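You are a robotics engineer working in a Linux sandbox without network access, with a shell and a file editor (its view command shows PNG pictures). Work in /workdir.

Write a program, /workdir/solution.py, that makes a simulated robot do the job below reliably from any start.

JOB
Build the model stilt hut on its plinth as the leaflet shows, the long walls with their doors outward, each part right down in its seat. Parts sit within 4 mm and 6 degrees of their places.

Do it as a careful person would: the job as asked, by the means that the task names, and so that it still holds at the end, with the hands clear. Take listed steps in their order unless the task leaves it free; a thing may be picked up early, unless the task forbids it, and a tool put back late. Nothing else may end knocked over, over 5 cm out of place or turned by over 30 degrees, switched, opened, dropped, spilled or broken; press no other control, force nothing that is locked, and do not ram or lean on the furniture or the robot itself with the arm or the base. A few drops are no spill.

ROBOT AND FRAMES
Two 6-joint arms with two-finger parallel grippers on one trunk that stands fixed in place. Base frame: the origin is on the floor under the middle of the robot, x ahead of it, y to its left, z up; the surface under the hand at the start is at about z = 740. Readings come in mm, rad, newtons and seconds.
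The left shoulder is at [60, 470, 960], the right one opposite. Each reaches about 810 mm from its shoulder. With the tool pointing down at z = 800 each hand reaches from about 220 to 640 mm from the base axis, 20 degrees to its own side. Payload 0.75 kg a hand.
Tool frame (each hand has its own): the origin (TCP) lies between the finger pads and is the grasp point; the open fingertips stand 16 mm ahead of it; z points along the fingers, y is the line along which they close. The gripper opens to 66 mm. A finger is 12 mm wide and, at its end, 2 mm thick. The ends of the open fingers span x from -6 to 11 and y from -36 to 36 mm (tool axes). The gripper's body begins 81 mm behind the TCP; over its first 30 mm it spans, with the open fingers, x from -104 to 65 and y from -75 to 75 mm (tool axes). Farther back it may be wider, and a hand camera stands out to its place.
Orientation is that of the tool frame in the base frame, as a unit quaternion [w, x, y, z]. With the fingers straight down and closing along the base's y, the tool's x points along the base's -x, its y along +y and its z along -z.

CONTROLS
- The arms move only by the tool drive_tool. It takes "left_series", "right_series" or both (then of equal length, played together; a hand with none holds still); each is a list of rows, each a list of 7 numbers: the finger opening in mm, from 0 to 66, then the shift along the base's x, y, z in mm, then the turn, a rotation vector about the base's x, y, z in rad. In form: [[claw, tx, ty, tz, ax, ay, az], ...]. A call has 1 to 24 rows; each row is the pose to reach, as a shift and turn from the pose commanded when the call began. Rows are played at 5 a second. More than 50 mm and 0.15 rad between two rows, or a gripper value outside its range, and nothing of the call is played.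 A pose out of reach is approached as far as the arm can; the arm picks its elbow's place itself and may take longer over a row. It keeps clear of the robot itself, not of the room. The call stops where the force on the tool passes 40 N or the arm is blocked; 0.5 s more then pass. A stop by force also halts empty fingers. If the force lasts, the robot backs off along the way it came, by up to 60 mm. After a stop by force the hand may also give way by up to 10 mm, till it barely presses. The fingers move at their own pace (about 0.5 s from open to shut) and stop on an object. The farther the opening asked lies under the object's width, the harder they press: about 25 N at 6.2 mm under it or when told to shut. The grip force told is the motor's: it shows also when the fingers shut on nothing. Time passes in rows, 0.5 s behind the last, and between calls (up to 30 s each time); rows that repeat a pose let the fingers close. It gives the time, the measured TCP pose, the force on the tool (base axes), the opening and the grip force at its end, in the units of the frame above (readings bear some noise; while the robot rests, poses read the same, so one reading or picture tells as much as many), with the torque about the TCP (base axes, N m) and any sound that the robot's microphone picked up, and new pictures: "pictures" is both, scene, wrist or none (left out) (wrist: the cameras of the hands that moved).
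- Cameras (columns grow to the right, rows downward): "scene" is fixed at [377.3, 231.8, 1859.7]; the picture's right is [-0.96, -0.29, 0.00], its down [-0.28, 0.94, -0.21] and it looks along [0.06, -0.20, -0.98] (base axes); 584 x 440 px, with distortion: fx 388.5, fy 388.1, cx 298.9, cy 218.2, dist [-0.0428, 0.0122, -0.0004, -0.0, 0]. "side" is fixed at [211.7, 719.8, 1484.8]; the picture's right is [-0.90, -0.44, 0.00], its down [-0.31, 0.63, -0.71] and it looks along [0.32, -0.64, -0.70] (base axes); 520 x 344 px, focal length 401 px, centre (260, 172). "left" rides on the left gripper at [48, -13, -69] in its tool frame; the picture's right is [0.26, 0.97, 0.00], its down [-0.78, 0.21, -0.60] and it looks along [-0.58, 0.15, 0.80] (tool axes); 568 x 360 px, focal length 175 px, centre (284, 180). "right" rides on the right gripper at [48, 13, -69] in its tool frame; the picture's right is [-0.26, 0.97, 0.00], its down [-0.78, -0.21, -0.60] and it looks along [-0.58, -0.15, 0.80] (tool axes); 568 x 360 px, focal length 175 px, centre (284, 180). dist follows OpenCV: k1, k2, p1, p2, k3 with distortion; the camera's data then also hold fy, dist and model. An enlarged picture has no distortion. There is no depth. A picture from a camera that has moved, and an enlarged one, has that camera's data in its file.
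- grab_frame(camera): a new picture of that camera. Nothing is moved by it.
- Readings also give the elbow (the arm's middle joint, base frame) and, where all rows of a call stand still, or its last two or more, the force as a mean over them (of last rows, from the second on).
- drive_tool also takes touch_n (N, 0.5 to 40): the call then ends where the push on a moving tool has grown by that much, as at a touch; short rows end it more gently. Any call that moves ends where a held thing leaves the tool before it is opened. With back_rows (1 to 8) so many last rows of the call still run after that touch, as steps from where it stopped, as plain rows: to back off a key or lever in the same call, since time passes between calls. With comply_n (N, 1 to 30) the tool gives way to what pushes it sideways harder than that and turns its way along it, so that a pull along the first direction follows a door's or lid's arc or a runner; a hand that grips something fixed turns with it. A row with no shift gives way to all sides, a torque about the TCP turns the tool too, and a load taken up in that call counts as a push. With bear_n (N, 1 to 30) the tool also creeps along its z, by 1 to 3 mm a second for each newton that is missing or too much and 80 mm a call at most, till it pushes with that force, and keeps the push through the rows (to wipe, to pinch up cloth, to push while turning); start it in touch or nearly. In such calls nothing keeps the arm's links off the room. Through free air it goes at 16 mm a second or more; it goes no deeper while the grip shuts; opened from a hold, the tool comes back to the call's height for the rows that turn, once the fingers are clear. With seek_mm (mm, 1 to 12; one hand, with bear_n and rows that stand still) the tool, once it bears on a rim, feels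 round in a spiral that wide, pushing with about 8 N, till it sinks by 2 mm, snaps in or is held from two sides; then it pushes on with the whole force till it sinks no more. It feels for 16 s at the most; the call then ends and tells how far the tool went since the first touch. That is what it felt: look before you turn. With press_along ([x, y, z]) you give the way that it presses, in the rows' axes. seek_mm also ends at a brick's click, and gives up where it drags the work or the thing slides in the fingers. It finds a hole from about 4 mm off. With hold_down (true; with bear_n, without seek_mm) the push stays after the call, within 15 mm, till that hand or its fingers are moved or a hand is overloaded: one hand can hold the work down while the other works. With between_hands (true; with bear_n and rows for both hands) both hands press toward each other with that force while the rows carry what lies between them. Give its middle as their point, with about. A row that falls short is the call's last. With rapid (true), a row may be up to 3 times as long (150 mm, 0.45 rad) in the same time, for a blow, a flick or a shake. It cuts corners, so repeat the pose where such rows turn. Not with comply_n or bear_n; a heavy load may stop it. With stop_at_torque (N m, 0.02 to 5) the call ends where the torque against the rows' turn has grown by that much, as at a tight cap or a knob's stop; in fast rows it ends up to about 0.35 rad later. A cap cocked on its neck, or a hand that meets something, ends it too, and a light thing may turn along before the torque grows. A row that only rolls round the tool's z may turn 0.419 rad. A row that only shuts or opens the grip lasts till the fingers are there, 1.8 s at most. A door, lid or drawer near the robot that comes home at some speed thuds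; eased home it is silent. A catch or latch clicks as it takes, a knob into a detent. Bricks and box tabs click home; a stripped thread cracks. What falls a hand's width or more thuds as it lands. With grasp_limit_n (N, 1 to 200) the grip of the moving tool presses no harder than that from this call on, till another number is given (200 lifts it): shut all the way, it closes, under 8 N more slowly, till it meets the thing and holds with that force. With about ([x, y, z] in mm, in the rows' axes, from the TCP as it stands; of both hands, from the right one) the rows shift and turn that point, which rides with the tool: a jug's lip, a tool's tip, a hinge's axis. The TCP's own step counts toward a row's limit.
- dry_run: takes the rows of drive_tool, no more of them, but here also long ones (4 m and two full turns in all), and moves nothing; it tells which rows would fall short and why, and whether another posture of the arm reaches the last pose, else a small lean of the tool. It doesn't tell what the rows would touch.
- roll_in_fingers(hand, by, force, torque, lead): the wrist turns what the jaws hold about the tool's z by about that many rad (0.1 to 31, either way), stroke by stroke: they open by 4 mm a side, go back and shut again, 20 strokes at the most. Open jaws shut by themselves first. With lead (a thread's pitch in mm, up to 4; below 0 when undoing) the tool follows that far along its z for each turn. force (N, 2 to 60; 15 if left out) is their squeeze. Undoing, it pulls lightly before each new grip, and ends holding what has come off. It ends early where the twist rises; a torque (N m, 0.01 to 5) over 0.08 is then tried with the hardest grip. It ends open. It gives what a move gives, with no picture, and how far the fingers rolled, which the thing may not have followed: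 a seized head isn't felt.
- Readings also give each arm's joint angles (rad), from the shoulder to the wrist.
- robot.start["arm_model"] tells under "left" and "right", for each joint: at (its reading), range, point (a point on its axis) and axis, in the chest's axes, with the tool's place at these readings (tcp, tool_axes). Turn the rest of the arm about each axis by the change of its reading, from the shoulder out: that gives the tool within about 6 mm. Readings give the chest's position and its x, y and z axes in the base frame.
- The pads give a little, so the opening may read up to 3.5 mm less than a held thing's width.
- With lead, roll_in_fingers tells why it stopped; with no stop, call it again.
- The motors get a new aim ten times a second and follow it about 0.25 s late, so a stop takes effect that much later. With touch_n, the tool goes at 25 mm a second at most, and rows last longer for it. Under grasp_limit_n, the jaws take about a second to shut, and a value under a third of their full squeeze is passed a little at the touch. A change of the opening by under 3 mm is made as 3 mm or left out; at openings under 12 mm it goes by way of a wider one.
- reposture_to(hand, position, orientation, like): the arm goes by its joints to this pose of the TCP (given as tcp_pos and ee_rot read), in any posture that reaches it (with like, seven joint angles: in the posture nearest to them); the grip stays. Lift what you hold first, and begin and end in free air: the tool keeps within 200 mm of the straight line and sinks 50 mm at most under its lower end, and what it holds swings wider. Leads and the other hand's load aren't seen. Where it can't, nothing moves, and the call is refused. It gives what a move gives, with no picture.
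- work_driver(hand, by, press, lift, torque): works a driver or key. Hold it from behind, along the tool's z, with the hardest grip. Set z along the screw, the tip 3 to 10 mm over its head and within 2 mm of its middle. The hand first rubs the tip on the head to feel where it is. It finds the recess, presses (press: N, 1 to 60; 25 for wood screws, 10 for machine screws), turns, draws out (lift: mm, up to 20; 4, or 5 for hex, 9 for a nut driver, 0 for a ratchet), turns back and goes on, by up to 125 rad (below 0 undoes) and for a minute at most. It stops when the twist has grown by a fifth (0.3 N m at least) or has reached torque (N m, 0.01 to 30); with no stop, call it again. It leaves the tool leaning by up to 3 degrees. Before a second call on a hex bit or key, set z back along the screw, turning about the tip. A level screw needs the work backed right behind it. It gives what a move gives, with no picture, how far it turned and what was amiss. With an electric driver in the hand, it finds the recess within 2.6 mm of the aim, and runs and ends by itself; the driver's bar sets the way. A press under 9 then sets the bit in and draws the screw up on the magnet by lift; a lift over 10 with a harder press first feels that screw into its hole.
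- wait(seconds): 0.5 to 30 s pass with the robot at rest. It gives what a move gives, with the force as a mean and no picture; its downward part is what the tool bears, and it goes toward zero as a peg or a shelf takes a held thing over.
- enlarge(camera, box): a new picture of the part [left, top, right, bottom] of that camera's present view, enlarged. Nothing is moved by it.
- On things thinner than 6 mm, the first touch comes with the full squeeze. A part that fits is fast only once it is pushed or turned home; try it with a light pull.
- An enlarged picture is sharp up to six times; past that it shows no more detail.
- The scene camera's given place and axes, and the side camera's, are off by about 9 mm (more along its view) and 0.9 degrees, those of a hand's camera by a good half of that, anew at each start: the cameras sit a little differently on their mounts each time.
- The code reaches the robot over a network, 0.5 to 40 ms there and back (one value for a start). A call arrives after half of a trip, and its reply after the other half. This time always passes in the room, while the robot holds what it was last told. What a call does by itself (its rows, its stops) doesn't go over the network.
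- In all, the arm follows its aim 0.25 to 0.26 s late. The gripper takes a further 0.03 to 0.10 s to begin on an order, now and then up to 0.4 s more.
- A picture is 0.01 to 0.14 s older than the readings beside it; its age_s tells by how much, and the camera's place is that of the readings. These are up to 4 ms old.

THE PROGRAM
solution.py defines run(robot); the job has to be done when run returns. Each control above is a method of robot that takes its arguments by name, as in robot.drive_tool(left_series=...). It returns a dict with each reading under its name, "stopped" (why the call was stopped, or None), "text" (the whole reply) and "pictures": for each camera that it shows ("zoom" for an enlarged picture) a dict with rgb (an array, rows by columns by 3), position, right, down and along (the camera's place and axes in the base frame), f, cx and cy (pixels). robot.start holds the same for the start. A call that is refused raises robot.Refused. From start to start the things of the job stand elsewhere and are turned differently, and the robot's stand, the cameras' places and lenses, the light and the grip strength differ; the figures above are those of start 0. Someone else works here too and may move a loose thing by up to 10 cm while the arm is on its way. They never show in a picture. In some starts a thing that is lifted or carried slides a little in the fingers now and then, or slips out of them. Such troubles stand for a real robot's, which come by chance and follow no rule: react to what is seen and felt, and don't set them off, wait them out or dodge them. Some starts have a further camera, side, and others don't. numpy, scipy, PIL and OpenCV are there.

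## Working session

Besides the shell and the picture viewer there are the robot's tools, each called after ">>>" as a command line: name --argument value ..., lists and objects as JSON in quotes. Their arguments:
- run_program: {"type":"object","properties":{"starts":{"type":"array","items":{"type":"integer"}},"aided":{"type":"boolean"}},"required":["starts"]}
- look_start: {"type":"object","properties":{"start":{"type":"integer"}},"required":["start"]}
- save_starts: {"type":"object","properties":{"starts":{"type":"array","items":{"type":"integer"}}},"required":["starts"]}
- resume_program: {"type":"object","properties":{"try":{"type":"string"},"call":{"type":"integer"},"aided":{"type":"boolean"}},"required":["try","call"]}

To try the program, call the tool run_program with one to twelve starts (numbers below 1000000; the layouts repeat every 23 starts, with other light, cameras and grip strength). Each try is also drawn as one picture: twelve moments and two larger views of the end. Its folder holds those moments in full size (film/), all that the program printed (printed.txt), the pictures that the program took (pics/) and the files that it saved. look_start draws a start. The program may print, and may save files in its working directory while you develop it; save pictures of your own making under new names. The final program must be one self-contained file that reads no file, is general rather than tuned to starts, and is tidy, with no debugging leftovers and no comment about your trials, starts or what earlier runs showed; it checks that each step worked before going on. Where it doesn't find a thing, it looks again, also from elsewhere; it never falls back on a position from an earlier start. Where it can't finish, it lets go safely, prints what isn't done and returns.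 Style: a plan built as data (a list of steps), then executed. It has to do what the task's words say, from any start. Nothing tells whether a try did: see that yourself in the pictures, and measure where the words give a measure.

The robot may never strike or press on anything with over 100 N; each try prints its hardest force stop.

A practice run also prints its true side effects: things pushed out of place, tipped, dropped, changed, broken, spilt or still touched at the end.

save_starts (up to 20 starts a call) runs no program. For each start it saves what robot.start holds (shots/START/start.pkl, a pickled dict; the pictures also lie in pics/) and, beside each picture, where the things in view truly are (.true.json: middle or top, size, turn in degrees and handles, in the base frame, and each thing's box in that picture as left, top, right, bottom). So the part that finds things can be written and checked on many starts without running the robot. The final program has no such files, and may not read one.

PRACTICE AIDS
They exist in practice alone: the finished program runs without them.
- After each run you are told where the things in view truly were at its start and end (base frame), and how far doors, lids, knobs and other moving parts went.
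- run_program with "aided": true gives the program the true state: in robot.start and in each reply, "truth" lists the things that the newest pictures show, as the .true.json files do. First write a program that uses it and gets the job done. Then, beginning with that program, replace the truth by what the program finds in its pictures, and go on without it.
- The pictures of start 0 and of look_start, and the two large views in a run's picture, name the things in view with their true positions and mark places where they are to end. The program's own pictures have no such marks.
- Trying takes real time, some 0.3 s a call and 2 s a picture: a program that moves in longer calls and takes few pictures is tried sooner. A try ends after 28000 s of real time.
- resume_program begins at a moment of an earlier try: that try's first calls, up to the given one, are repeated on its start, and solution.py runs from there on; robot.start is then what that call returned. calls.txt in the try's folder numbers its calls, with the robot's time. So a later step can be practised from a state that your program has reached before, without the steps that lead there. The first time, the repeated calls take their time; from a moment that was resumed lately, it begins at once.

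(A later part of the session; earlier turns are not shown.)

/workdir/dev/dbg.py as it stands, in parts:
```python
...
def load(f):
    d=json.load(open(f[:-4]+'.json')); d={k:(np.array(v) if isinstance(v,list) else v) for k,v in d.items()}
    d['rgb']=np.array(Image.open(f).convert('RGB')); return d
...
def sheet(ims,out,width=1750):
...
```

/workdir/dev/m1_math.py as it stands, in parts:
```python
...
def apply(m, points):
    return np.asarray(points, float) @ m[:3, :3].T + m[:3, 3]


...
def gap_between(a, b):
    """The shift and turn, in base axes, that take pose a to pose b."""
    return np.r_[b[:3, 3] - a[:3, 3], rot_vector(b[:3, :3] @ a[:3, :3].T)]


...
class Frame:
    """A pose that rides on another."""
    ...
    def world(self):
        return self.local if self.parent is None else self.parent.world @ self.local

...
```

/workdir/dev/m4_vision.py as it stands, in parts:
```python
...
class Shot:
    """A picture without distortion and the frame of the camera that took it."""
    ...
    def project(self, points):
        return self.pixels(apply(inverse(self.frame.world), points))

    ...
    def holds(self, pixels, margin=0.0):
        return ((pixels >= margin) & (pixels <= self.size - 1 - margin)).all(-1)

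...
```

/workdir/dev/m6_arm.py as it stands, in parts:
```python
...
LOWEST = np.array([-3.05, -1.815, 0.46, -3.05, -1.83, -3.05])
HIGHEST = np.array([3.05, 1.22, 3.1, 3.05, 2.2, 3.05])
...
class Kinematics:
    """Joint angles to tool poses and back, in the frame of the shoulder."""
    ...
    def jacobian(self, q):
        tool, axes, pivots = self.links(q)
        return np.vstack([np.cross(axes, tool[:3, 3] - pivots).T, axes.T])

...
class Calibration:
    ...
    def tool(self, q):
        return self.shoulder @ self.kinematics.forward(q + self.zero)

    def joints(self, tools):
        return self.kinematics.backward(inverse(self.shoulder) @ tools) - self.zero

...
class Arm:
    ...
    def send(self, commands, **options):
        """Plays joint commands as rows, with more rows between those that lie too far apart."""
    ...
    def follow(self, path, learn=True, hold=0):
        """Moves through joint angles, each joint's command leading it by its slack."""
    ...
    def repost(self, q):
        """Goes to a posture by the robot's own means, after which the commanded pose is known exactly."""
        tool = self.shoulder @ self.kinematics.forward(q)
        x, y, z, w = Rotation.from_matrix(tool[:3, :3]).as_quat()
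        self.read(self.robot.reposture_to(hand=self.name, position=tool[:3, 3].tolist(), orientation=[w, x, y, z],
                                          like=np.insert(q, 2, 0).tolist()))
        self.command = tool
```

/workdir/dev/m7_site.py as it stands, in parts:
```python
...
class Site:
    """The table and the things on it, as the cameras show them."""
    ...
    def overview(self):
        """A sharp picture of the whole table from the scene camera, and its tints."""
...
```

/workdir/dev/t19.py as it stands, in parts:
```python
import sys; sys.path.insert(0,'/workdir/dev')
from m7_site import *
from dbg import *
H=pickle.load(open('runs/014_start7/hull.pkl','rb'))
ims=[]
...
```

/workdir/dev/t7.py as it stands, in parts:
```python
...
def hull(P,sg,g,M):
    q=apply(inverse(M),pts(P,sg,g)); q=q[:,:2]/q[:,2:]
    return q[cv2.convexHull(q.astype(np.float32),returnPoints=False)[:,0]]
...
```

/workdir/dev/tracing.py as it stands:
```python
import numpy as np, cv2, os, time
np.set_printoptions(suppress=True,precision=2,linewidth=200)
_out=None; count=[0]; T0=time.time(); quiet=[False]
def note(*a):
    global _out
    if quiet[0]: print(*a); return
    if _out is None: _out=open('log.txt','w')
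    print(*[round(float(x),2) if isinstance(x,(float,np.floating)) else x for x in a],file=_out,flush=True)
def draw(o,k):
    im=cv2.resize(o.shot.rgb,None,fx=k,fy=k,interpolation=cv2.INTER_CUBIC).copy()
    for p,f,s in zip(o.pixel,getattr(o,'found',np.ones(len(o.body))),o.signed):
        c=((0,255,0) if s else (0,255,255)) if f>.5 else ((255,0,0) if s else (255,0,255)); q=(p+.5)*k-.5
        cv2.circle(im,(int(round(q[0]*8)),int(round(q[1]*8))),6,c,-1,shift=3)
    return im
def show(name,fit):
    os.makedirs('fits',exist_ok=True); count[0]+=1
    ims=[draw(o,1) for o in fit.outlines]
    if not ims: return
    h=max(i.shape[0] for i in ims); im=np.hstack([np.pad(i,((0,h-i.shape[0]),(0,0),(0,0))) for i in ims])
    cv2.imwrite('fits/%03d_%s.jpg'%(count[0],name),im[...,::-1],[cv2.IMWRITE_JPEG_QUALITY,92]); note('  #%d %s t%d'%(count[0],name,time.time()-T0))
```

View /workdir/v/a.png

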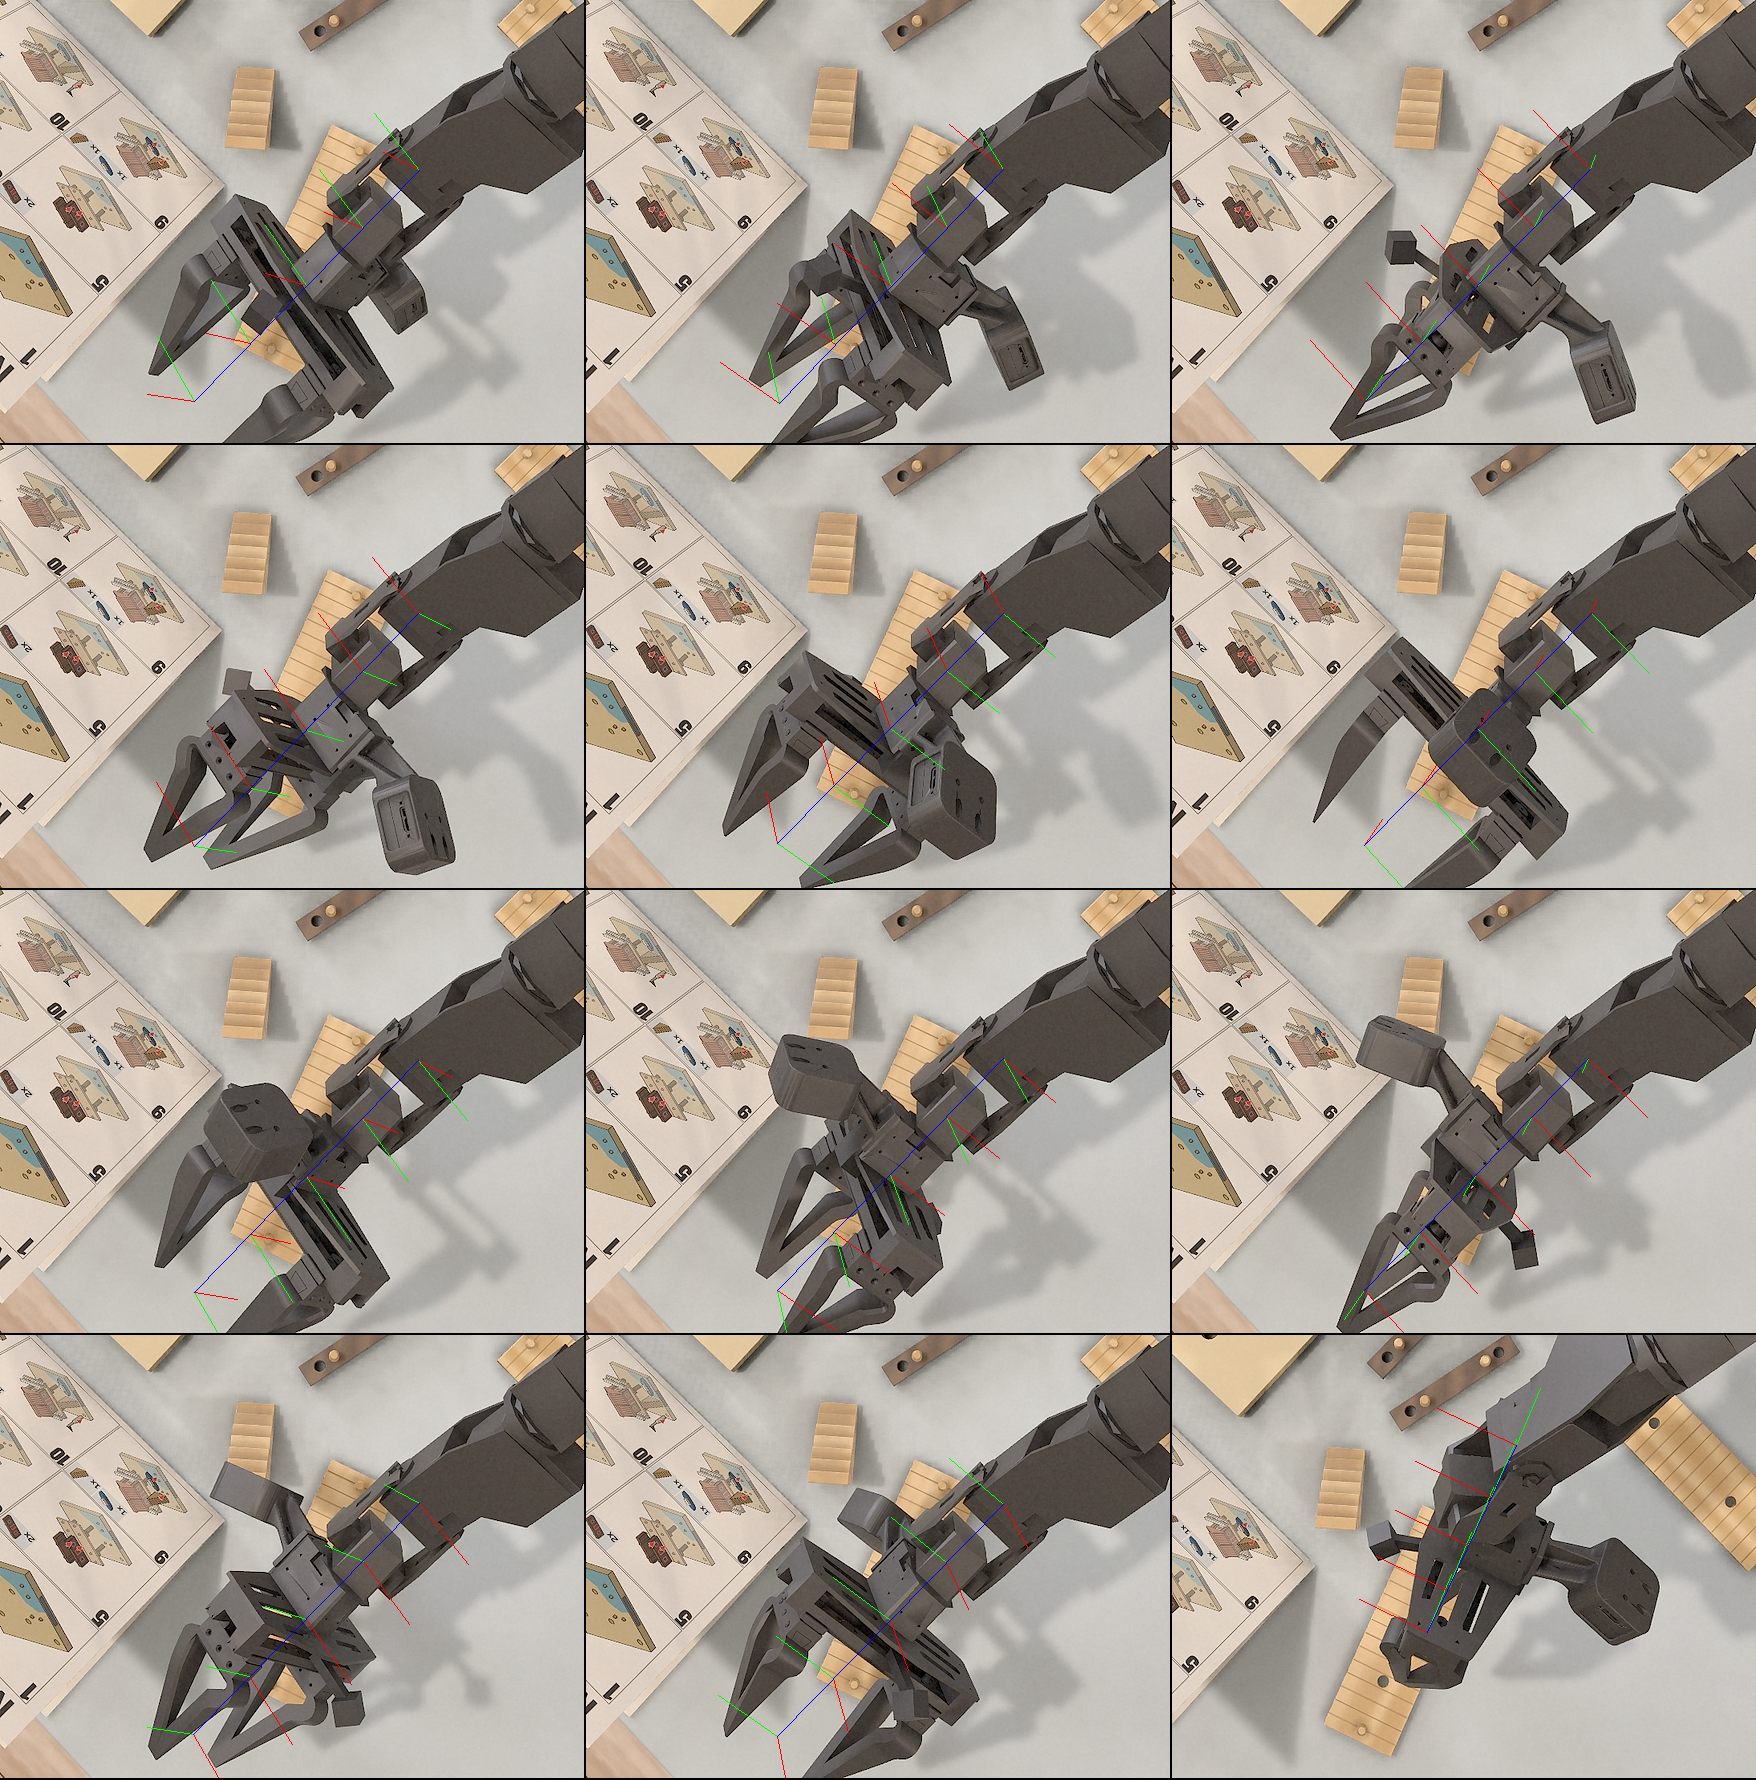

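```bash
cd /workdir && cat > dev/t20.py <<'EOF'
import sys; sys.path.insert(0,'/workdir/dev')
from m7_site import *
from dbg import *
H=pickle.load(open('runs/014_start7/hull.pkl','rb'))
xs=np.arange(-130,91,2.);ys=np.arange(-100,101,2.);zs=np.arange(-220,25,2.)
G=np.stack(np.meshgrid(xs,ys,zs,indexing='ij'),-1).reshape(-1,3)
miss=np.zeros(len(G),np.int8)
for p,cam,hand,w,*_ in H:
    if w<60: continue
    sh=Shot(p,Frame(cam)); g=cv2.GaussianBlur(p['rgb'],(0,0),.7).astype(int); m=((g[...,0]<105)&(g[...,0]-g[...,2]<14)|(g[...,0]<50)).astype(np.uint8)
    m=cv2.morphologyEx(m,cv2.MORPH_CLOSE,np.ones((3,3)))
    px=sh.project(apply(hand,G)); ok=sh.holds(px); px=px.round().astype(int)
    miss[ok]+=1-m[px[ok,1],px[ok,0]].astype(np.int8)
V=(miss<=1).reshape(len(xs),len(ys),len(zs))
def grid(im,a,b):
    k=8; im=cv2.resize((255-im*170).astype(np.uint8),None,fx=k,fy=k,interpolation=cv2.INTER_NEAREST); im=np.dstack([im]*3)
    for i,v in enumerate(a):
        if v%20==0: cv2.line(im,(0,i*k+4),(9999,i*k+4),(255,120,120),1); cv2.putText(im,'%d'%v,(0,i*k+2),0,.4,(200,0,0))
    for i,v in enumerate(b):
        if v%20==0: cv2.line(im,(i*k+4,0),(i*k+4,9999),(255,120,120),1); cv2.putText(im,'%d'%v,(i*k+5,25),0,.4,(0,0,200))
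    return im
sheet([grid(V.any(1).T,zs,xs),grid(V.any(0).T,zs,ys)],'v/a.png',1800)
for z in range(16,-200,-8):
    s=V[:,:,np.argmin(abs(zs-z))]; f=s&(abs(ys)>28)[None]
    r=lambda s:(xs[s.any(1)][[0,-1]],ys[s.any(0)][[0,-1]]) if s.any() else None
    print(z,r(s),r(f&(ys>0)[None]),r(s&(xs<-45)[:,None]),r(s&(xs>38)[:,None]))
EOF
python3 dev/t20.py
```

```text
16 None None None None
8 (array([-2.,  8.]), array([-36.,  36.])) (array([-2.,  8.]), array([30., 36.])) None None
0 (array([-6., 10.]), array([-40.,  40.])) (array([-4., 10.]), array([32., 40.])) None None
-8 (array([-10.,  16.]), array([-44.,  46.])) (array([-8., 16.]), array([34., 46.])) None None
-16 (array([-16.,  18.]), array([-52.,  50.])) (array([-12.,  18.]), array([36., 50.])) None None
-24 (array([-18.,  20.]), array([-58.,  54.])) (array([-16.,  20.]), array([36., 54.])) None None
-32 (array([-22.,  22.]), array([-60.,  58.])) (array([-18.,  22.]), array([36., 58.])) None None
-40 (array([-24.,  24.]), array([-62.,  60.])) (array([-22.,  24.]), array([36., 60.])) None None
-48 (array([-28.,  26.]), array([-62.,  60.])) (array([-22.,  26.]), array([38., 60.])) None None
-56 (array([-28.,  28.]), array([-72.,  64.])) (array([-22.,  28.]), array([38., 64.])) None None
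-64 (array([-22.,  24.]), array([-72.,  68.])) (array([-22.,  24.]), array([34., 68.])) None None
-72 (array([-30.,  24.]), array([-72.,  70.])) (array([-22.,  24.]), array([30., 70.])) None None
-80 (array([-26.,  58.]), array([-76.,  80.])) (array([-22.,  24.]), array([30., 80.])) None (array([42., 58.]), array([-22.,  -8.]))
-88 (array([-36.,  60.]), array([-76.,  78.])) (array([-28.,  22.]), array([30., 78.])) None (array([40., 60.]), array([-24.,  -2.]))
-96 (array([-40.,  32.]), array([-76.,  78.])) (array([-30.,  28.]), array([30., 78.])) None None
-104 (array([-106.,   26.]), array([-68.,  66.])) (array([-18.,  22.]), array([30., 66.])) (array([-106.,  -90.]), array([-18.,  24.])) None
-112 (array([-110.,   22.]), array([-34.,  26.])) None (array([-110.,  -66.]), array([-22.,  26.])) None
-120 (array([-110.,   14.]), array([-34.,  28.])) None (array([-110.,  -46.]), array([-34.,  28.])) None
-128 (array([-104.,   10.]), array([-32.,  28.])) None (array([-104.,  -46.]), array([-28.,  28.])) None
-136 (array([-84.,  18.]), array([-20.,  22.])) None (array([-84., -46.]), array([-20.,  22.])) None
-144 (array([-18.,  18.]), array([-24.,  24.])) None None None
-152 (array([-28.,  26.]), array([-30.,  28.])) None None None
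-160 (array([-28.,  26.]), array([-30.,  28.])) None None None
-168 (array([-28.,  28.]), array([-28.,  28.])) None None None
-176 None None None None
-184 (array([-4., 20.]), array([-6., 20.])) None None None
-192 (array([-28.,  28.]), array([-28.,  32.])) (array([-6., 10.]), array([30., 32.])) None None
```

View /workdir/v/a.png

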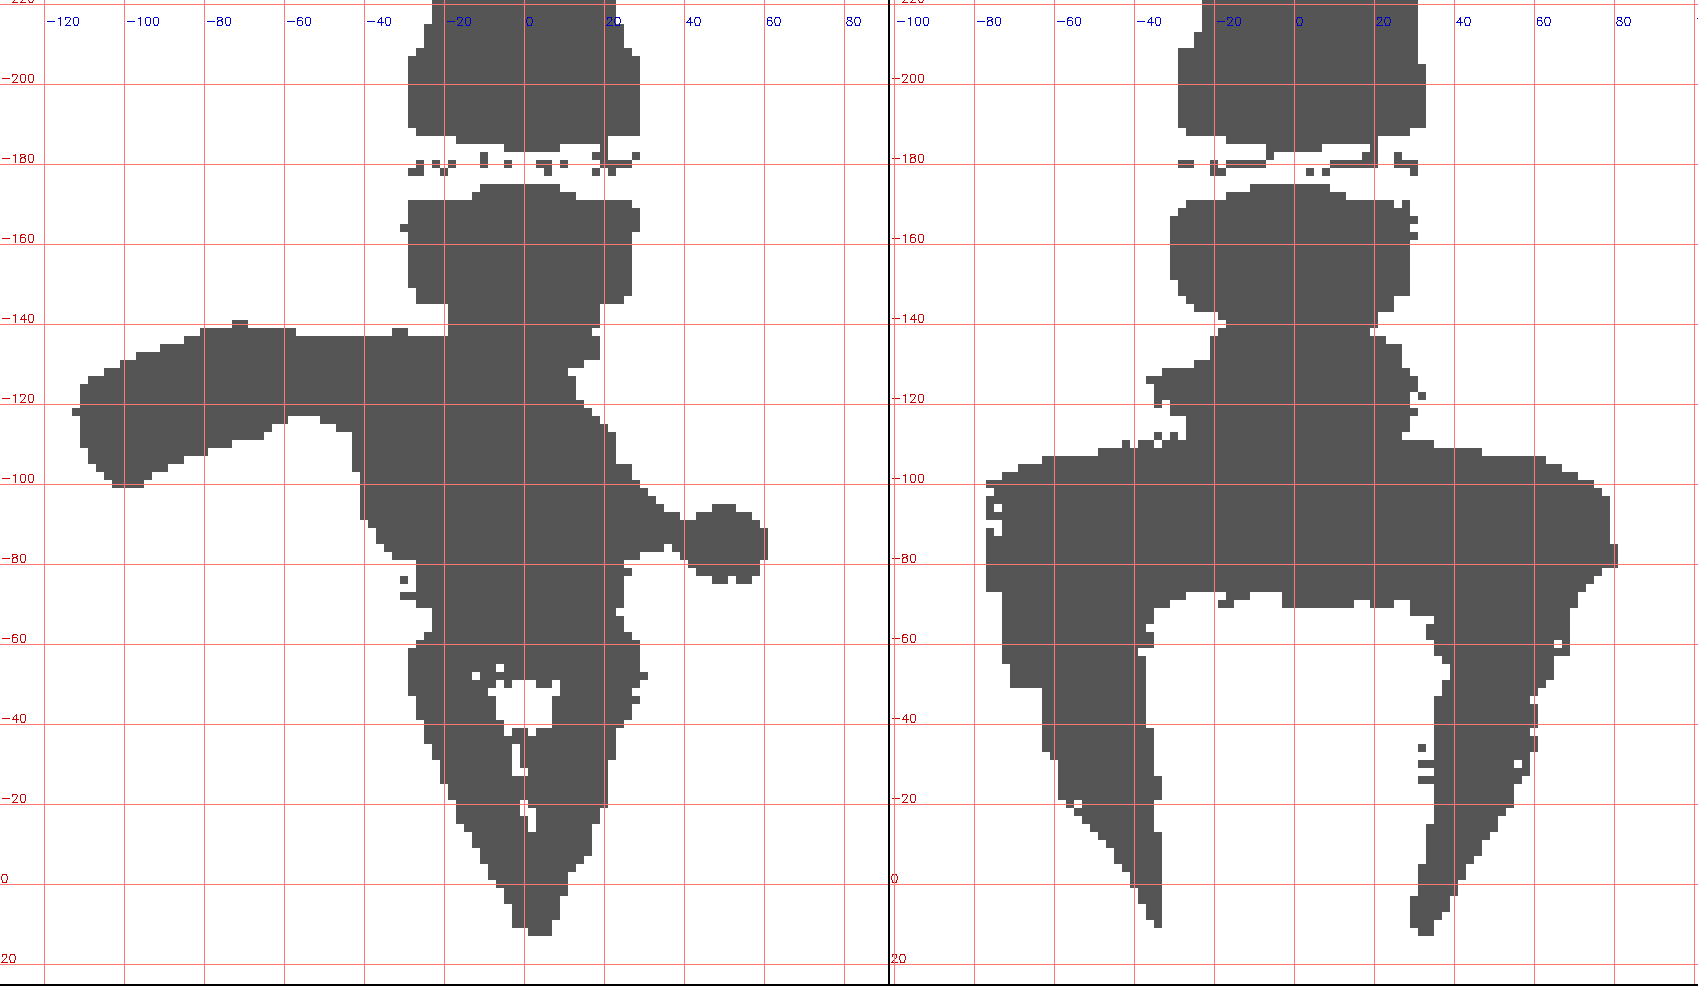

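```bash
cd /workdir && ls runs/*/*.pkl; cat runs/011_start3/solution.py; cat runs/009_start3/solution.py | head -50; cat dev/t17.py | head -40
```

```text
runs/005_start0/log.pkl
runs/006_start0/views.pkl
runs/007_start12/survey.pkl
runs/007_start12/views.pkl
runs/007_start14/survey.pkl
runs/007_start14/views.pkl
runs/007_start16/survey.pkl
runs/007_start16/views.pkl
runs/007_start19/survey.pkl
runs/007_start19/views.pkl
runs/007_start2/survey.pkl
runs/007_start2/views.pkl
runs/007_start8/survey.pkl
runs/007_start8/views.pkl
runs/009_start3/log.pkl
runs/009_start5/log.pkl
runs/010_start3/log.pkl
runs/014_start7/hull.pkl
import sys; sys.path.insert(0,'/workdir/dev')
from m6_arm import *
import pickle, kin0
def run(robot):
    np.set_printoptions(suppress=True,precision=1,linewidth=170)
    a=Arm(robot,'left'); out=open('log.txt','w')
    f=lambda v:' '.join('%5.1f'%x for x in v)
    def go(M,n=1,tag='',**k):
        A=a.command; a.send([a.truth.joints(blend(A,M,(i+1)/n)) for i in range(n)],**k); r=a.reply
        print(tag,f(gap_between(P,M)[:3]),'|',f(gap_between(M,a.read_pose(r))*[1,1,1,1e3,1e3,1e3]),'|',f((a.truth.joints(M)-np.delete(r['left_joint angles'],2))*1e3),'|',f(r['left_contact_force']),r['t'],file=out)
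    P=kin0.tool([500,60,1000],0,35)
    x,y,z,w=Rotation.from_matrix(P[:3,:3]).as_quat(); q=a.truth.joints(P)
    r=robot.reposture_to(hand='left',position=list(P[:3,3]),orientation=[w,x,y,z],like=list(np.insert(q,2,0))); a.read(r); a.command=P
    for i in range(6): go(P,1,'same')
    for i in range(6):
        go(shifted(P,(0,0,30)),2,'up  '); go(P,2,'down')
    for i in range(1,13): go(shifted(P,(0,0,-i*1.)),1,'z1  ')
    for i in range(1,13): go(shifted(P,(i*.5,0,-12)),1,'x.5 ')
    for i in range(4): go(shifted(P,(6,0,-20-8*i)),8,'slow')
import sys; sys.path.insert(0,'/workdir/dev')
from m6_arm import *
import pickle, kin0
def run(robot):
    np.set_printoptions(suppress=True,precision=2,linewidth=170)
    a=Arm(robot,'left'); log=[]; rng=np.random.default_rng(0)
    def line(M,step):
        A=a.hand.world; n=max(1,math.ceil(norm(gap_between(A,M)[:3])/step))
        return [a.truth.joints(blend(A,M,i/n)) for i in range(1,n+1)]
    for P in (kin0.tool([430,300,960],-20,0),kin0.tool([540,30,1000],0,40),kin0.tool([470,-10,1000],-90,35,180)):
        q=a.truth.joints(P); print(q); a.follow(list(np.linspace(a.q,q,20)[1:]))
        print('arrive',gap_between(P,a.hand.world)*[1,1,1,57,57,57])
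        for hold,relax in((1,1),(2,1),(0,0)):
            E=[]
            for i in range(10):
                M=shifted(P,rng.normal(size=3)*rng.choice([1,3,8])); q0=a.q; path=line(M,5); a.follow(path,hold=hold,relax=relax); q1=a.q; r1=a.reply
                E.append(norm(gap_between(M,a.hand.world)[:3]))
                if i%5==4: a.read(robot.wait(seconds=3))
                log.append(dict(hold=hold,relax=relax,q0=q0,goal=path[-1],q=q1,q2=a.q,ways=a.last[0],cmd=a.last[1],st=a.slack.state.copy(),C=a.command,F=np.r_[r1['left_contact_force'],r1['left_torque']]))
            print(hold,relax,np.array(E),(a.slack.state.T*1000).round().tolist())
    pickle.dump(log,open('log.pkl','wb'))
import pickle,sys,numpy as np
f=lambda v:' '.join('%5.1f'%x for x in v)
Ls=[pickle.load(open(d+'/log.pkl','rb')) for d in sys.argv[1:]]
n=len(Ls[0])//3
for L in Ls:
  for i in range(n): print('%3d %3s'%(round((L[i][1]-L[i][0])[0]*1000),L[i][3] or ''),' | '.join(f((L[i+k*n][1]-L[i+k*n][2])*1000) for k in range(3)))
```

```bash
cd /workdir && cat > dev/t21.py <<'EOF'
import sys; sys.path.insert(0,'/workdir/dev')
from m7_site import *
import pickle
np.set_printoptions(suppress=True,precision=2,linewidth=170)
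K=Kinematics(1)
for d in ('009_start3','009_start5'):
    L=pickle.load(open('runs/%s/log.pkl'%d,'rb'))
    for k in range(3):
        l=L[30*k:30*k+30]
        tau=np.array([(K.jacobian(e['q'])*np.r_[[1e-3]*3,1,1,1][:,None]).T@e['F'] for e in l]); dq=np.array([e['cmd']-e['q'] for e in l])
        print(d,k,*['%6.1f r%.2f sd%.3f|'%(np.polyfit(dq[:,j],tau[:,j],1)[0],np.corrcoef(dq[:,j],tau[:,j])[0,1],tau[:,j].std()) for j in range(6)])
EOF
python3 dev/t21.py
```

```text
009_start3 0   -3.0 r-0.03 sd0.214|    6.8 r0.14 sd0.601| -169.2 r-0.62 sd1.867|    2.9 r0.28 sd0.133|   32.1 r0.13 sd1.120|   -0.9 r-0.22 sd0.033|
009_start3 1  184.5 r0.24 sd1.548|   16.0 r0.32 sd1.334|  -21.6 r-0.30 sd2.516|  -11.5 r-0.23 sd0.176|   60.3 r0.34 sd2.706|   -1.0 r-0.33 sd0.033|
009_start3 2   -9.5 r-0.02 sd1.259|   20.7 r0.30 sd1.272|  -65.5 r-0.26 sd2.734|    5.5 r0.13 sd0.172|   42.1 r0.13 sd2.563|   -0.9 r-0.10 sd0.037|
009_start5 0  -11.6 r-0.20 sd0.202|   -0.7 r-0.01 sd0.616| -124.0 r-0.52 sd2.002|    6.2 r0.61 sd0.144|   32.5 r0.17 sd1.200|   -0.3 r-0.08 sd0.031|
009_start5 1  -52.3 r-0.10 sd1.476|   16.1 r0.21 sd1.602|   -6.1 r-0.05 sd2.625|  -21.7 r-0.29 sd0.237|  -42.9 r-0.17 sd2.777|   -0.2 r-0.04 sd0.038|
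009_start5 2  -26.3 r-0.06 sd1.256|   14.7 r0.17 sd1.403|  -23.3 r-0.12 sd2.900|   15.2 r0.16 sd0.190|   19.1 r0.06 sd2.658|   -2.3 r-0.29 sd0.029|
```

```bash
cd /workdir && cat > solution.py <<'EOF'
import sys; sys.path.insert(0,'/workdir/dev')
from m7_site import *
import pickle, kin0
def run(robot):
    a=Arm(robot,'right'); out=[]
    a.repost(a.truth.joints(kin0.tool([380,-420,900],0,0))); a.opening=0
    def go(M,n=8):
        q=a.truth.joints(M); assert (q>LOWEST).all() and (q<HIGHEST).all(),q
        a.follow(list(np.linspace(a.q,q,n)[1:]),hold=1)
    for p,az,tilt,spin in(((380,-430),0,0,0),((420,-450),0,40,0),((380,-440),80,35,0),((380,-440),-70,35,0),((330,-440),40,25,80)):
        go(kin0.tool([*p,850],az,tilt,spin),12); go(kin0.tool([*p,785],az,tilt,spin))
        for z in range(775,690,-8):
            a.send([a.truth.joints(kin0.tool([*p,z],az,tilt,spin))]*3); r=a.reply
            out.append((a.q,a.truth.joints(a.command),np.r_[r['right_contact_force'],r['right_torque']],z))
            note(z,a.hand.world[:3,3],(out[-1][1]-a.q)*1e3,out[-1][2],r['stopped'])
            if r['stopped']: break
        a.send([a.truth.joints(kin0.tool([*p,850],az,tilt,spin))]*2)
    pickle.dump(out,open('press.pkl','wb'))
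EOF
```

```text
(no output)
```

>>> run_program --starts '[7]'

```text
start 7: the program crashed; ended at 18 s after 10 calls; force stops 1, the hardest at 48 N; side effects: none; picture: runs/015_start7/film.png
truly, at the start (base frame, mm): hut plinth middle [492.0, 90.0, 755.0], turned -88.0 degrees; dark stilt middle [339.0, 299.0, 782.0], turned -91.0 degrees; dark stilt middle [338.0, 253.0, 782.0], turned -91.0 degrees; dark stilt middle [337.0, 207.0, 782.0], turned -91.0 degrees; dark stilt middle [336.0, 161.0, 782.0], turned -91.0 degrees; dark beam middle [435.0, 254.0, 754.0], turned -90.0 degrees; deck board middle [613.0, 409.0, 747.0], turned -161.0 degrees; long wall middle [322.0, -176.0, 768.0], turned 96.0 degrees; white end wall middle [452.0, -69.0, 764.0], turned -107.0 degrees; roof half middle [540.0, -147.0, 762.0], turned -83.0 degrees; white railing middle [346.0, -4.0, 756.0], turned 0.0 degrees; dark beam middle [454.0, 306.0, 754.0], turned -103.0 degrees; deck board middle [369.0, 484.0, 747.0], turned 88.0 degrees; long wall middle [277.0, -24.0, 768.0], turned -81.0 degrees; white end wall middle [427.0, -120.0, 764.0], turned -103.0 degrees; roof half middle [559.0, -257.0, 762.0], turned -162.0 degrees
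truly, at the end (base frame, mm): hut plinth middle [492.0, 90.0, 755.0], turned -88.0 degrees; dark stilt middle [339.0, 299.0, 782.0], turned -91.0 degrees; dark stilt middle [338.0, 253.0, 782.0], turned -91.0 degrees; dark stilt middle [337.0, 207.0, 782.0], turned -91.0 degrees; dark stilt middle [336.0, 161.0, 782.0], turned -91.0 degrees; dark beam middle [435.0, 254.0, 754.0], turned -90.0 degrees; deck board middle [613.0, 409.0, 747.0], turned -161.0 degrees; long wall middle [322.0, -176.0, 768.0], turned 96.0 degrees; white end wall middle [452.0, -69.0, 764.0], turned -107.0 degrees; roof half middle [540.0, -147.0, 762.0], turned -83.0 degrees; white railing middle [346.0, -4.0, 756.0], turned 0.0 degrees; dark beam middle [454.0, 306.0, 754.0], turned -103.0 degrees; deck board middle [369.0, 484.0, 747.0], turned 88.0 degrees; long wall middle [277.0, -24.0, 768.0], turned -81.0 degrees; white end wall middle [427.0, -120.0, 764.0], turned -103.0 degrees; roof half middle [559.0, -257.0, 762.0], turned -162.0 degrees
Traceback (most recent call last):
  File "solution.py", line 11, in run
    go(kin0.tool([*p,850],az,tilt,spin),12); go(kin0.tool([*p,785],az,tilt,spin))
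                                             ~~^^^^^^^^^^^^^^^^^^^^^^^^^^^^^^^^^^
  File "solution.py", line 8, in go
    q=a.truth.joints(M); assert (q>LOWEST).all() and (q<HIGHEST).all(),q
                                ^^^^^^^^^^^^^^^^^^^^^^^^^^^^^^^^^^^^^^
AssertionError: [ 0.09  0.32  2.55 -3.01  0.42  3.08]
```

```bash
cd /workdir && cat runs/015_start7/log.txt
```

```text
775 [ 378.98 -429.92  776.38] [  0.12   3.72   1.05  -2.13 -10.78   4.25] [ 1.4   0.2   4.1  -0.02  0.31  0.01] None
767 [ 378.54 -430.01  768.41] [  0.19   4.63  -0.52  -2.1  -10.55   4.26] [ 1.    0.1   3.1  -0.05  0.28  0.04] None
759 [ 377.54 -429.85  757.3 ] [-0.71 -4.93 -0.79 -2.16 -5.32  2.53] [-2.   -0.6   4.1  -0.05  0.26  0.03] None
751 [ 378.06 -430.11  755.43] [  0.27  14.83  -2.34  -2.09 -19.66   4.29] [-4.1  -1.8  25.5  -0.01  0.6  -0.04] None
743 [ 378.12 -432.99  755.85] [ 1.02 -0.33  0.4  -3.22 -0.47  4.2 ] [-0.9  -0.1  -1.   -0.03  0.05  0.  ] stopped in row 3 (right hand): the force on the tool passed its limit at 48 N (the readings are from after the stop); the commanded pose is now the measured one
```

```bash
cd /workdir && cat > solution.py <<'EOF'
import sys; sys.path.insert(0,'/workdir/dev')
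from m7_site import *
import pickle, kin0
def run(robot):
    a=Arm(robot,'right'); out=[]
    a.repost(a.truth.joints(kin0.tool([380,-420,900],0,0))); a.opening=0
    K=np.array([43,265,227,10,37,10.4])
    def go(M,n=8,**k):
        q=a.truth.joints(M); assert (q>LOWEST).all() and (q<HIGHEST).all(),q
        a.follow(list(np.linspace(a.q,q,n)[1:]),hold=1,**k)
    for p,az,tilt,spin in(((600,-520),0,20,0),((620,-520),0,45,0),((400,-430),80,35,0),((400,-440),-70,35,0)):
        go(kin0.tool([*p,850],az,tilt,spin),12); go(kin0.tool([*p,780],az,tilt,spin))
        z=780
        while z>735:
            z-=2.5; go(kin0.tool([*p,z],az,tilt,spin),2,learn=z>765); r=a.reply
            if z<765: note(z,a.hand.world[:3,3],(a.truth.joints(a.command)-a.q)*1e3,np.r_[r['right_contact_force'],r['right_torque']])
            if a.hand.world[2,3]>z+2.8 and z<768: break
        c=a.truth.joints(a.command); J=a.kinematics.jacobian(a.q)[:3]/1000; H=a.hand.world
        for F in (3,6,9,12,15,18):
            a.send([c+J.T@[0,0,-F]/K]*3); r=a.reply
            note('F',F,gap_between(H,a.hand.world)*[1,1,1,57,57,57],(a.truth.joints(a.command)-a.q)*1e3,np.r_[r['right_contact_force'],r['right_torque']],r['stopped'])
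            if r['stopped']: break
        a.send([a.truth.joints(kin0.tool([*p,850],az,tilt,spin))]*2)
EOF
```

```text
(no output)
```

>>> run_program --starts '[7]'

```text
start 7: the program ran to its end; ended at 99 s after 78 calls; force stops 2, the hardest at 49 N; side effects: none; picture: runs/016_start7/film.png
truly, at the start (base frame, mm): hut plinth middle [492.0, 90.0, 755.0], turned -88.0 degrees; dark stilt middle [339.0, 299.0, 782.0], turned -91.0 degrees; dark stilt middle [338.0, 253.0, 782.0], turned -91.0 degrees; dark stilt middle [337.0, 207.0, 782.0], turned -91.0 degrees; dark stilt middle [336.0, 161.0, 782.0], turned -91.0 degrees; dark beam middle [435.0, 254.0, 754.0], turned -90.0 degrees; deck board middle [613.0, 409.0, 747.0], turned -161.0 degrees; long wall middle [322.0, -176.0, 768.0], turned 96.0 degrees; white end wall middle [452.0, -69.0, 764.0], turned -107.0 degrees; roof half middle [540.0, -147.0, 762.0], turned -83.0 degrees; white railing middle [346.0, -4.0, 756.0], turned 0.0 degrees; dark beam middle [454.0, 306.0, 754.0], turned -103.0 degrees; deck board middle [369.0, 484.0, 747.0], turned 88.0 degrees; long wall middle [277.0, -24.0, 768.0], turned -81.0 degrees; white end wall middle [427.0, -120.0, 764.0], turned -103.0 degrees; roof half middle [559.0, -257.0, 762.0], turned -162.0 degrees
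truly, at the end (base frame, mm): hut plinth middle [492.0, 90.0, 755.0], turned -88.0 degrees; dark stilt middle [339.0, 299.0, 782.0], turned -91.0 degrees; dark stilt middle [338.0, 253.0, 782.0], turned -91.0 degrees; dark stilt middle [337.0, 207.0, 782.0], turned -91.0 degrees; dark stilt middle [336.0, 161.0, 782.0], turned -91.0 degrees; dark beam middle [435.0, 254.0, 754.0], turned -90.0 degrees; deck board middle [613.0, 409.0, 747.0], turned -161.0 degrees; long wall middle [322.0, -176.0, 768.0], turned 96.0 degrees; white end wall middle [452.0, -69.0, 764.0], turned -107.0 degrees; roof half middle [540.0, -147.0, 762.0], turned -83.0 degrees; white railing middle [346.0, -4.0, 756.0], turned 0.0 degrees; dark beam middle [454.0, 306.0, 754.0], turned -103.0 degrees; deck board middle [369.0, 484.0, 747.0], turned 88.0 degrees; long wall middle [277.0, -24.0, 768.0], turned -81.0 degrees; white end wall middle [427.0, -120.0, 764.0], turned -103.0 degrees; roof half middle [559.0, -257.0, 762.0], turned -162.0 degrees
```

```bash
cd /workdir && cat runs/016_start7/log.txt
```

```text
762.5 [ 600.7  -520.06  762.86] [  3.43  -4.68 -11.1   -5.57  -4.03   7.07] [-10.2    1.     2.6   -0.12  -0.29   0.02]
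760.0 [ 598.48 -520.88  759.69] [ 3.27 -1.89 -3.64 -0.35 -6.51 -4.51] [ 1.9   0.    3.5   0.11  0.27 -0.03]
757.5 [ 599.75 -520.38  757.86] [  3.27  -3.11 -13.53  -0.31  -8.96   3.5 ] [-8.4   1.3   4.2  -0.04  0.16  0.03]
755.0 [ 600.1  -520.37  757.37] [  3.48   0.48 -12.28  -7.43 -13.63  10.3 ] [-10.4    1.3    6.7   -0.04   0.33   0.08]
752.5 [ 600.37 -520.37  757.28] [  3.38   5.6  -11.3   -6.8  -16.78   9.53] [-13.4    0.9   12.2   -0.01   0.42   0.09]
F 3 [ 0.85  0.05 -0.3  -0.23 -0.26 -0.1 ] [ 1.45 10.68 -7.9  -0.04 -4.33  0.21] [-5.4   1.2  13.4   0.09  0.27 -0.03] None
F 6 [ 0.84  0.05 -0.39 -0.23 -0.26 -0.1 ] [ 1.45 16.63 -3.96 -1.75  1.23  0.21] [-7.5   1.   15.7   0.05  0.03 -0.05] None
F 9 [ 0.91  0.04 -0.38 -0.28 -0.26 -0.08] [ 1.15 22.67  0.18 -1.78  6.83 -0.96] [-6.4   0.   19.1   0.12  0.3  -0.03] None
F 12 [ 0.92  0.06 -0.35 -0.19 -0.1   0.15] [ 2.17 27.77  7.28 -8.76  6.81  7.73] [-10.4    1.5   21.1   -0.12  -0.17   0.  ] None
F 15 [ 1.01  0.05 -0.39 -0.34  0.04  0.23] [ 1.28 32.91 13.86 -5.01  8.59  4.21] [-3.8   0.4  23.1   0.07 -0.05 -0.03] None
F 18 [ 1.07  0.02 -0.49 -0.46 -0.    0.19] [ 0.41 39.03 17.12 -1.85 15.88 -0.72] [ 4.4  -0.9  25.9  -0.01  0.39  0.09] None
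762.5 [ 620.37 -519.81  761.85] [ 1.99 -7.48 -0.8   7.13  1.64 -7.87] [-0.8  -0.1   2.    0.1  -0.26  0.  ]
760.0 [ 619.89 -519.73  759.7 ] [  1.39  -5.29 -10.24  16.37   1.19 -11.86] [-7.5   1.2   4.8   0.06 -0.23  0.09]
757.5 [ 620.2  -519.88  759.66] [  0.16   0.55 -11.2   13.87  10.35 -13.76] [-7.3   0.1   6.8  -0.04 -0.03  0.07]
755.0 [ 621.29 -520.01  759.25] [ -1.24   3.75  -9.25  14.5   12.81 -12.99] [-9.8   0.2  10.8  -0.14  0.33 -0.03]
F 3 [ 0.7  -0.08  0.21 -0.09 -0.37  0.11] [-0.87  8.61 -5.48 -3.98 -5.79  5.35] [-6.   -0.1  13.5  -0.1   0.35  0.  ] None
F 6 [ 0.66 -0.13  0.13 -0.09 -0.33  0.18] [ -0.33  14.87  -0.89   1.88 -16.01  -2.09] [-5.6   0.3  15.    0.03 -0.29  0.15] None
F 9 [ 0.64 -0.06  0.13 -0.14 -0.26  0.17] [ -0.9   21.48   3.8   -2.49 -24.36  -0.49] [-2.3   1.   15.5   0.16 -0.35  0.05] None
F 12 [ 0.81  0.01  0.03 -0.42  0.07  0.07] [ -3.53  28.07  11.42 -19.32 -24.06  13.51] [-0.4   1.   18.8   0.04 -0.34  0.18] None
F 15 [ 0.83  0.02  0.01 -0.37  0.21  0.17] [ -2.81  34.56  17.35   1.46 -31.54  -8.87] [ 0.5   1.9  21.2   0.09 -0.32  0.01] None
F 18 [ 1.03  0.1  -0.07 -0.7   0.61  0.21] [ -5.01  41.15  25.98  -1.5  -29.69  -6.01] [-2.6   2.2  25.3   0.14 -0.38  0.02] None
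762.5 [ 399.92 -430.12  762.93] [  2.35  -0.62 -10.02   4.58  -0.77   0.54] [-4.1   0.    5.    0.17  0.11  0.22]
760.0 [ 399.39 -429.8   760.1 ] [  1.54  -1.2  -10.88   5.01  -0.54   0.98] [-4.7   0.3   3.8   0.19  0.11  0.22]
757.5 [ 399.47 -429.86  759.67] [  1.24   5.29 -11.55   9.78  -3.97  -7.1 ] [-8.4   0.6   9.3  -0.22  0.01 -0.06]
755.0 [ 399.64 -429.96  759.54] [  2.79  11.4  -11.76  13.09 -10.41 -10.37] [-10.4   -1.4   17.2   -0.35   0.05   0.01]
F 3 [-0.15 -0.1  -0.17 -0.03  0.08  0.01] [  2.74  14.65  -9.72   0.06 -17.71 -12.43] [-8.5  -1.   20.5   0.14  0.13 -0.04] None
F 6 [-0.03 -0.12 -0.35 -0.27  0.02  0.47] [  0.67  18.05  -5.4   -6.98 -24.51 -13.62] [-10.1    0.    29.1    0.24   0.19  -0.05] None
F 9 [-0.03 -0.03 -0.43 -0.58 -0.1   1.02] [ -2.2   22.43  -1.82 -13.42 -30.33 -14.09] [-7.6   1.8  32.5   0.03  0.06 -0.18] None
F 12 [-0.05  0.12 -0.47 -0.96 -0.28  1.54] [ -5.67  27.74   0.46 -21.1  -34.17 -13.63] [-5.5   1.4  36.6   0.32  0.14 -0.12] None
F 15 [ 1.83 -0.05  0.52 -1.21 -0.75  1.68] [-0.18  0.4  -0.87 -1.07  1.32  2.23] [ 3.2  -0.5   1.1   0.    0.01  0.06] stopped in row 2 (right hand): the force on the tool passed its limit at 49 N (the readings are from after the stop); the commanded pose is now the measured one
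762.5 [ 399.8  -439.63  762.55] [  7.51   5.86   2.83 -26.42 -14.69  33.06] [-2.1  -0.3   4.6  -0.21  0.06 -0.16]
760.0 [ 400.01 -439.73  759.94] [  7.78   5.57   2.74 -23.57 -13.53  32.41] [-2.9  -0.6   4.6  -0.2   0.09 -0.18]
757.5 [ 399.38 -440.04  758.77] [  7.56   9.81  -0.89 -28.21 -17.48  36.96] [-5.4  -1.5   7.6   0.02  0.05 -0.13]
755.0 [ 399.73 -440.06  758.44] [  5.09  14.13  -0.44 -28.08 -25.43  36.02] [-11.6   -2.5   18.1    0.3    0.06  -0.05]
F 3 [0. 0. 0. 0. 0. 0.] [  5.09  17.77   1.16 -13.01 -32.77  36.02] [-8.9  -2.5  21.2  -0.08  0.08  0.12] None
F 6 [-0.03 -0.08 -0.02  0.26  0.01 -0.5 ] [  7.58  21.87   5.17  -6.93 -39.96  38.07] [-6.9  -4.   23.4  -0.09  0.    0.17] None
F 9 [ 0.05 -0.24 -0.11  0.56 -0.05 -1.21] [ 10.72  25.56  10.05  -2.13 -47.47  38.19] [-6.4  -3.6  30.5  -0.37  0.11  0.08] None
F 12 [ 0.08 -0.4  -0.12  0.95 -0.15 -1.61] [ 14.08  31.21  11.51   7.41 -50.7   37.98] [-2.6  -4.3  32.4  -0.43  0.05  0.12] None
F 15 [ 0.15 -0.52 -0.2   1.47 -0.33 -2.23] [ 18.3   37.04  13.36  14.83 -52.95  35.89] [-3.4  -3.8  39.6  -0.45  0.07  0.14] None
F 18 [-0.25 -0.13  0.3   1.45 -0.34 -2.32] [-0.43  0.06 -1.1   2.73  0.91 -1.76] [-2.   -0.1   4.2   0.36 -0.01 -0.01] stopped in row 2 (right hand): the force on the tool passed its limit at 49 N (the readings are from after the stop); the commanded pose is now the measured one
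```

```bash
cd /workdir
cat > solution.py <<'EOF'
import sys; sys.path.insert(0,'/workdir/dev')
from m7_site import *
import pickle, kin0
def run(robot):
    arms=[Arm(robot,h) for h in('left','right')]; site=Site(robot)
    park=lambda a:a.truth.joints(kin0.tool([80,250*a.side,1080],-85*a.side,0))
    for a in arms: a.repost(park(a))
    shot,tints=site.overview()
    side=robot.grab_frame(camera='side')['pictures']['side'] if 'side' in robot.start['pictures'] else None
    pickle.dump(dict(pic=dict(rgb=shot.rgb,f=shot.f,cx=shot.centre[0]+.5,cy=shot.centre[1]+.5),start=robot.start,side=side),open('over.pkl','wb'))
EOF
```

```text
(no output)
```

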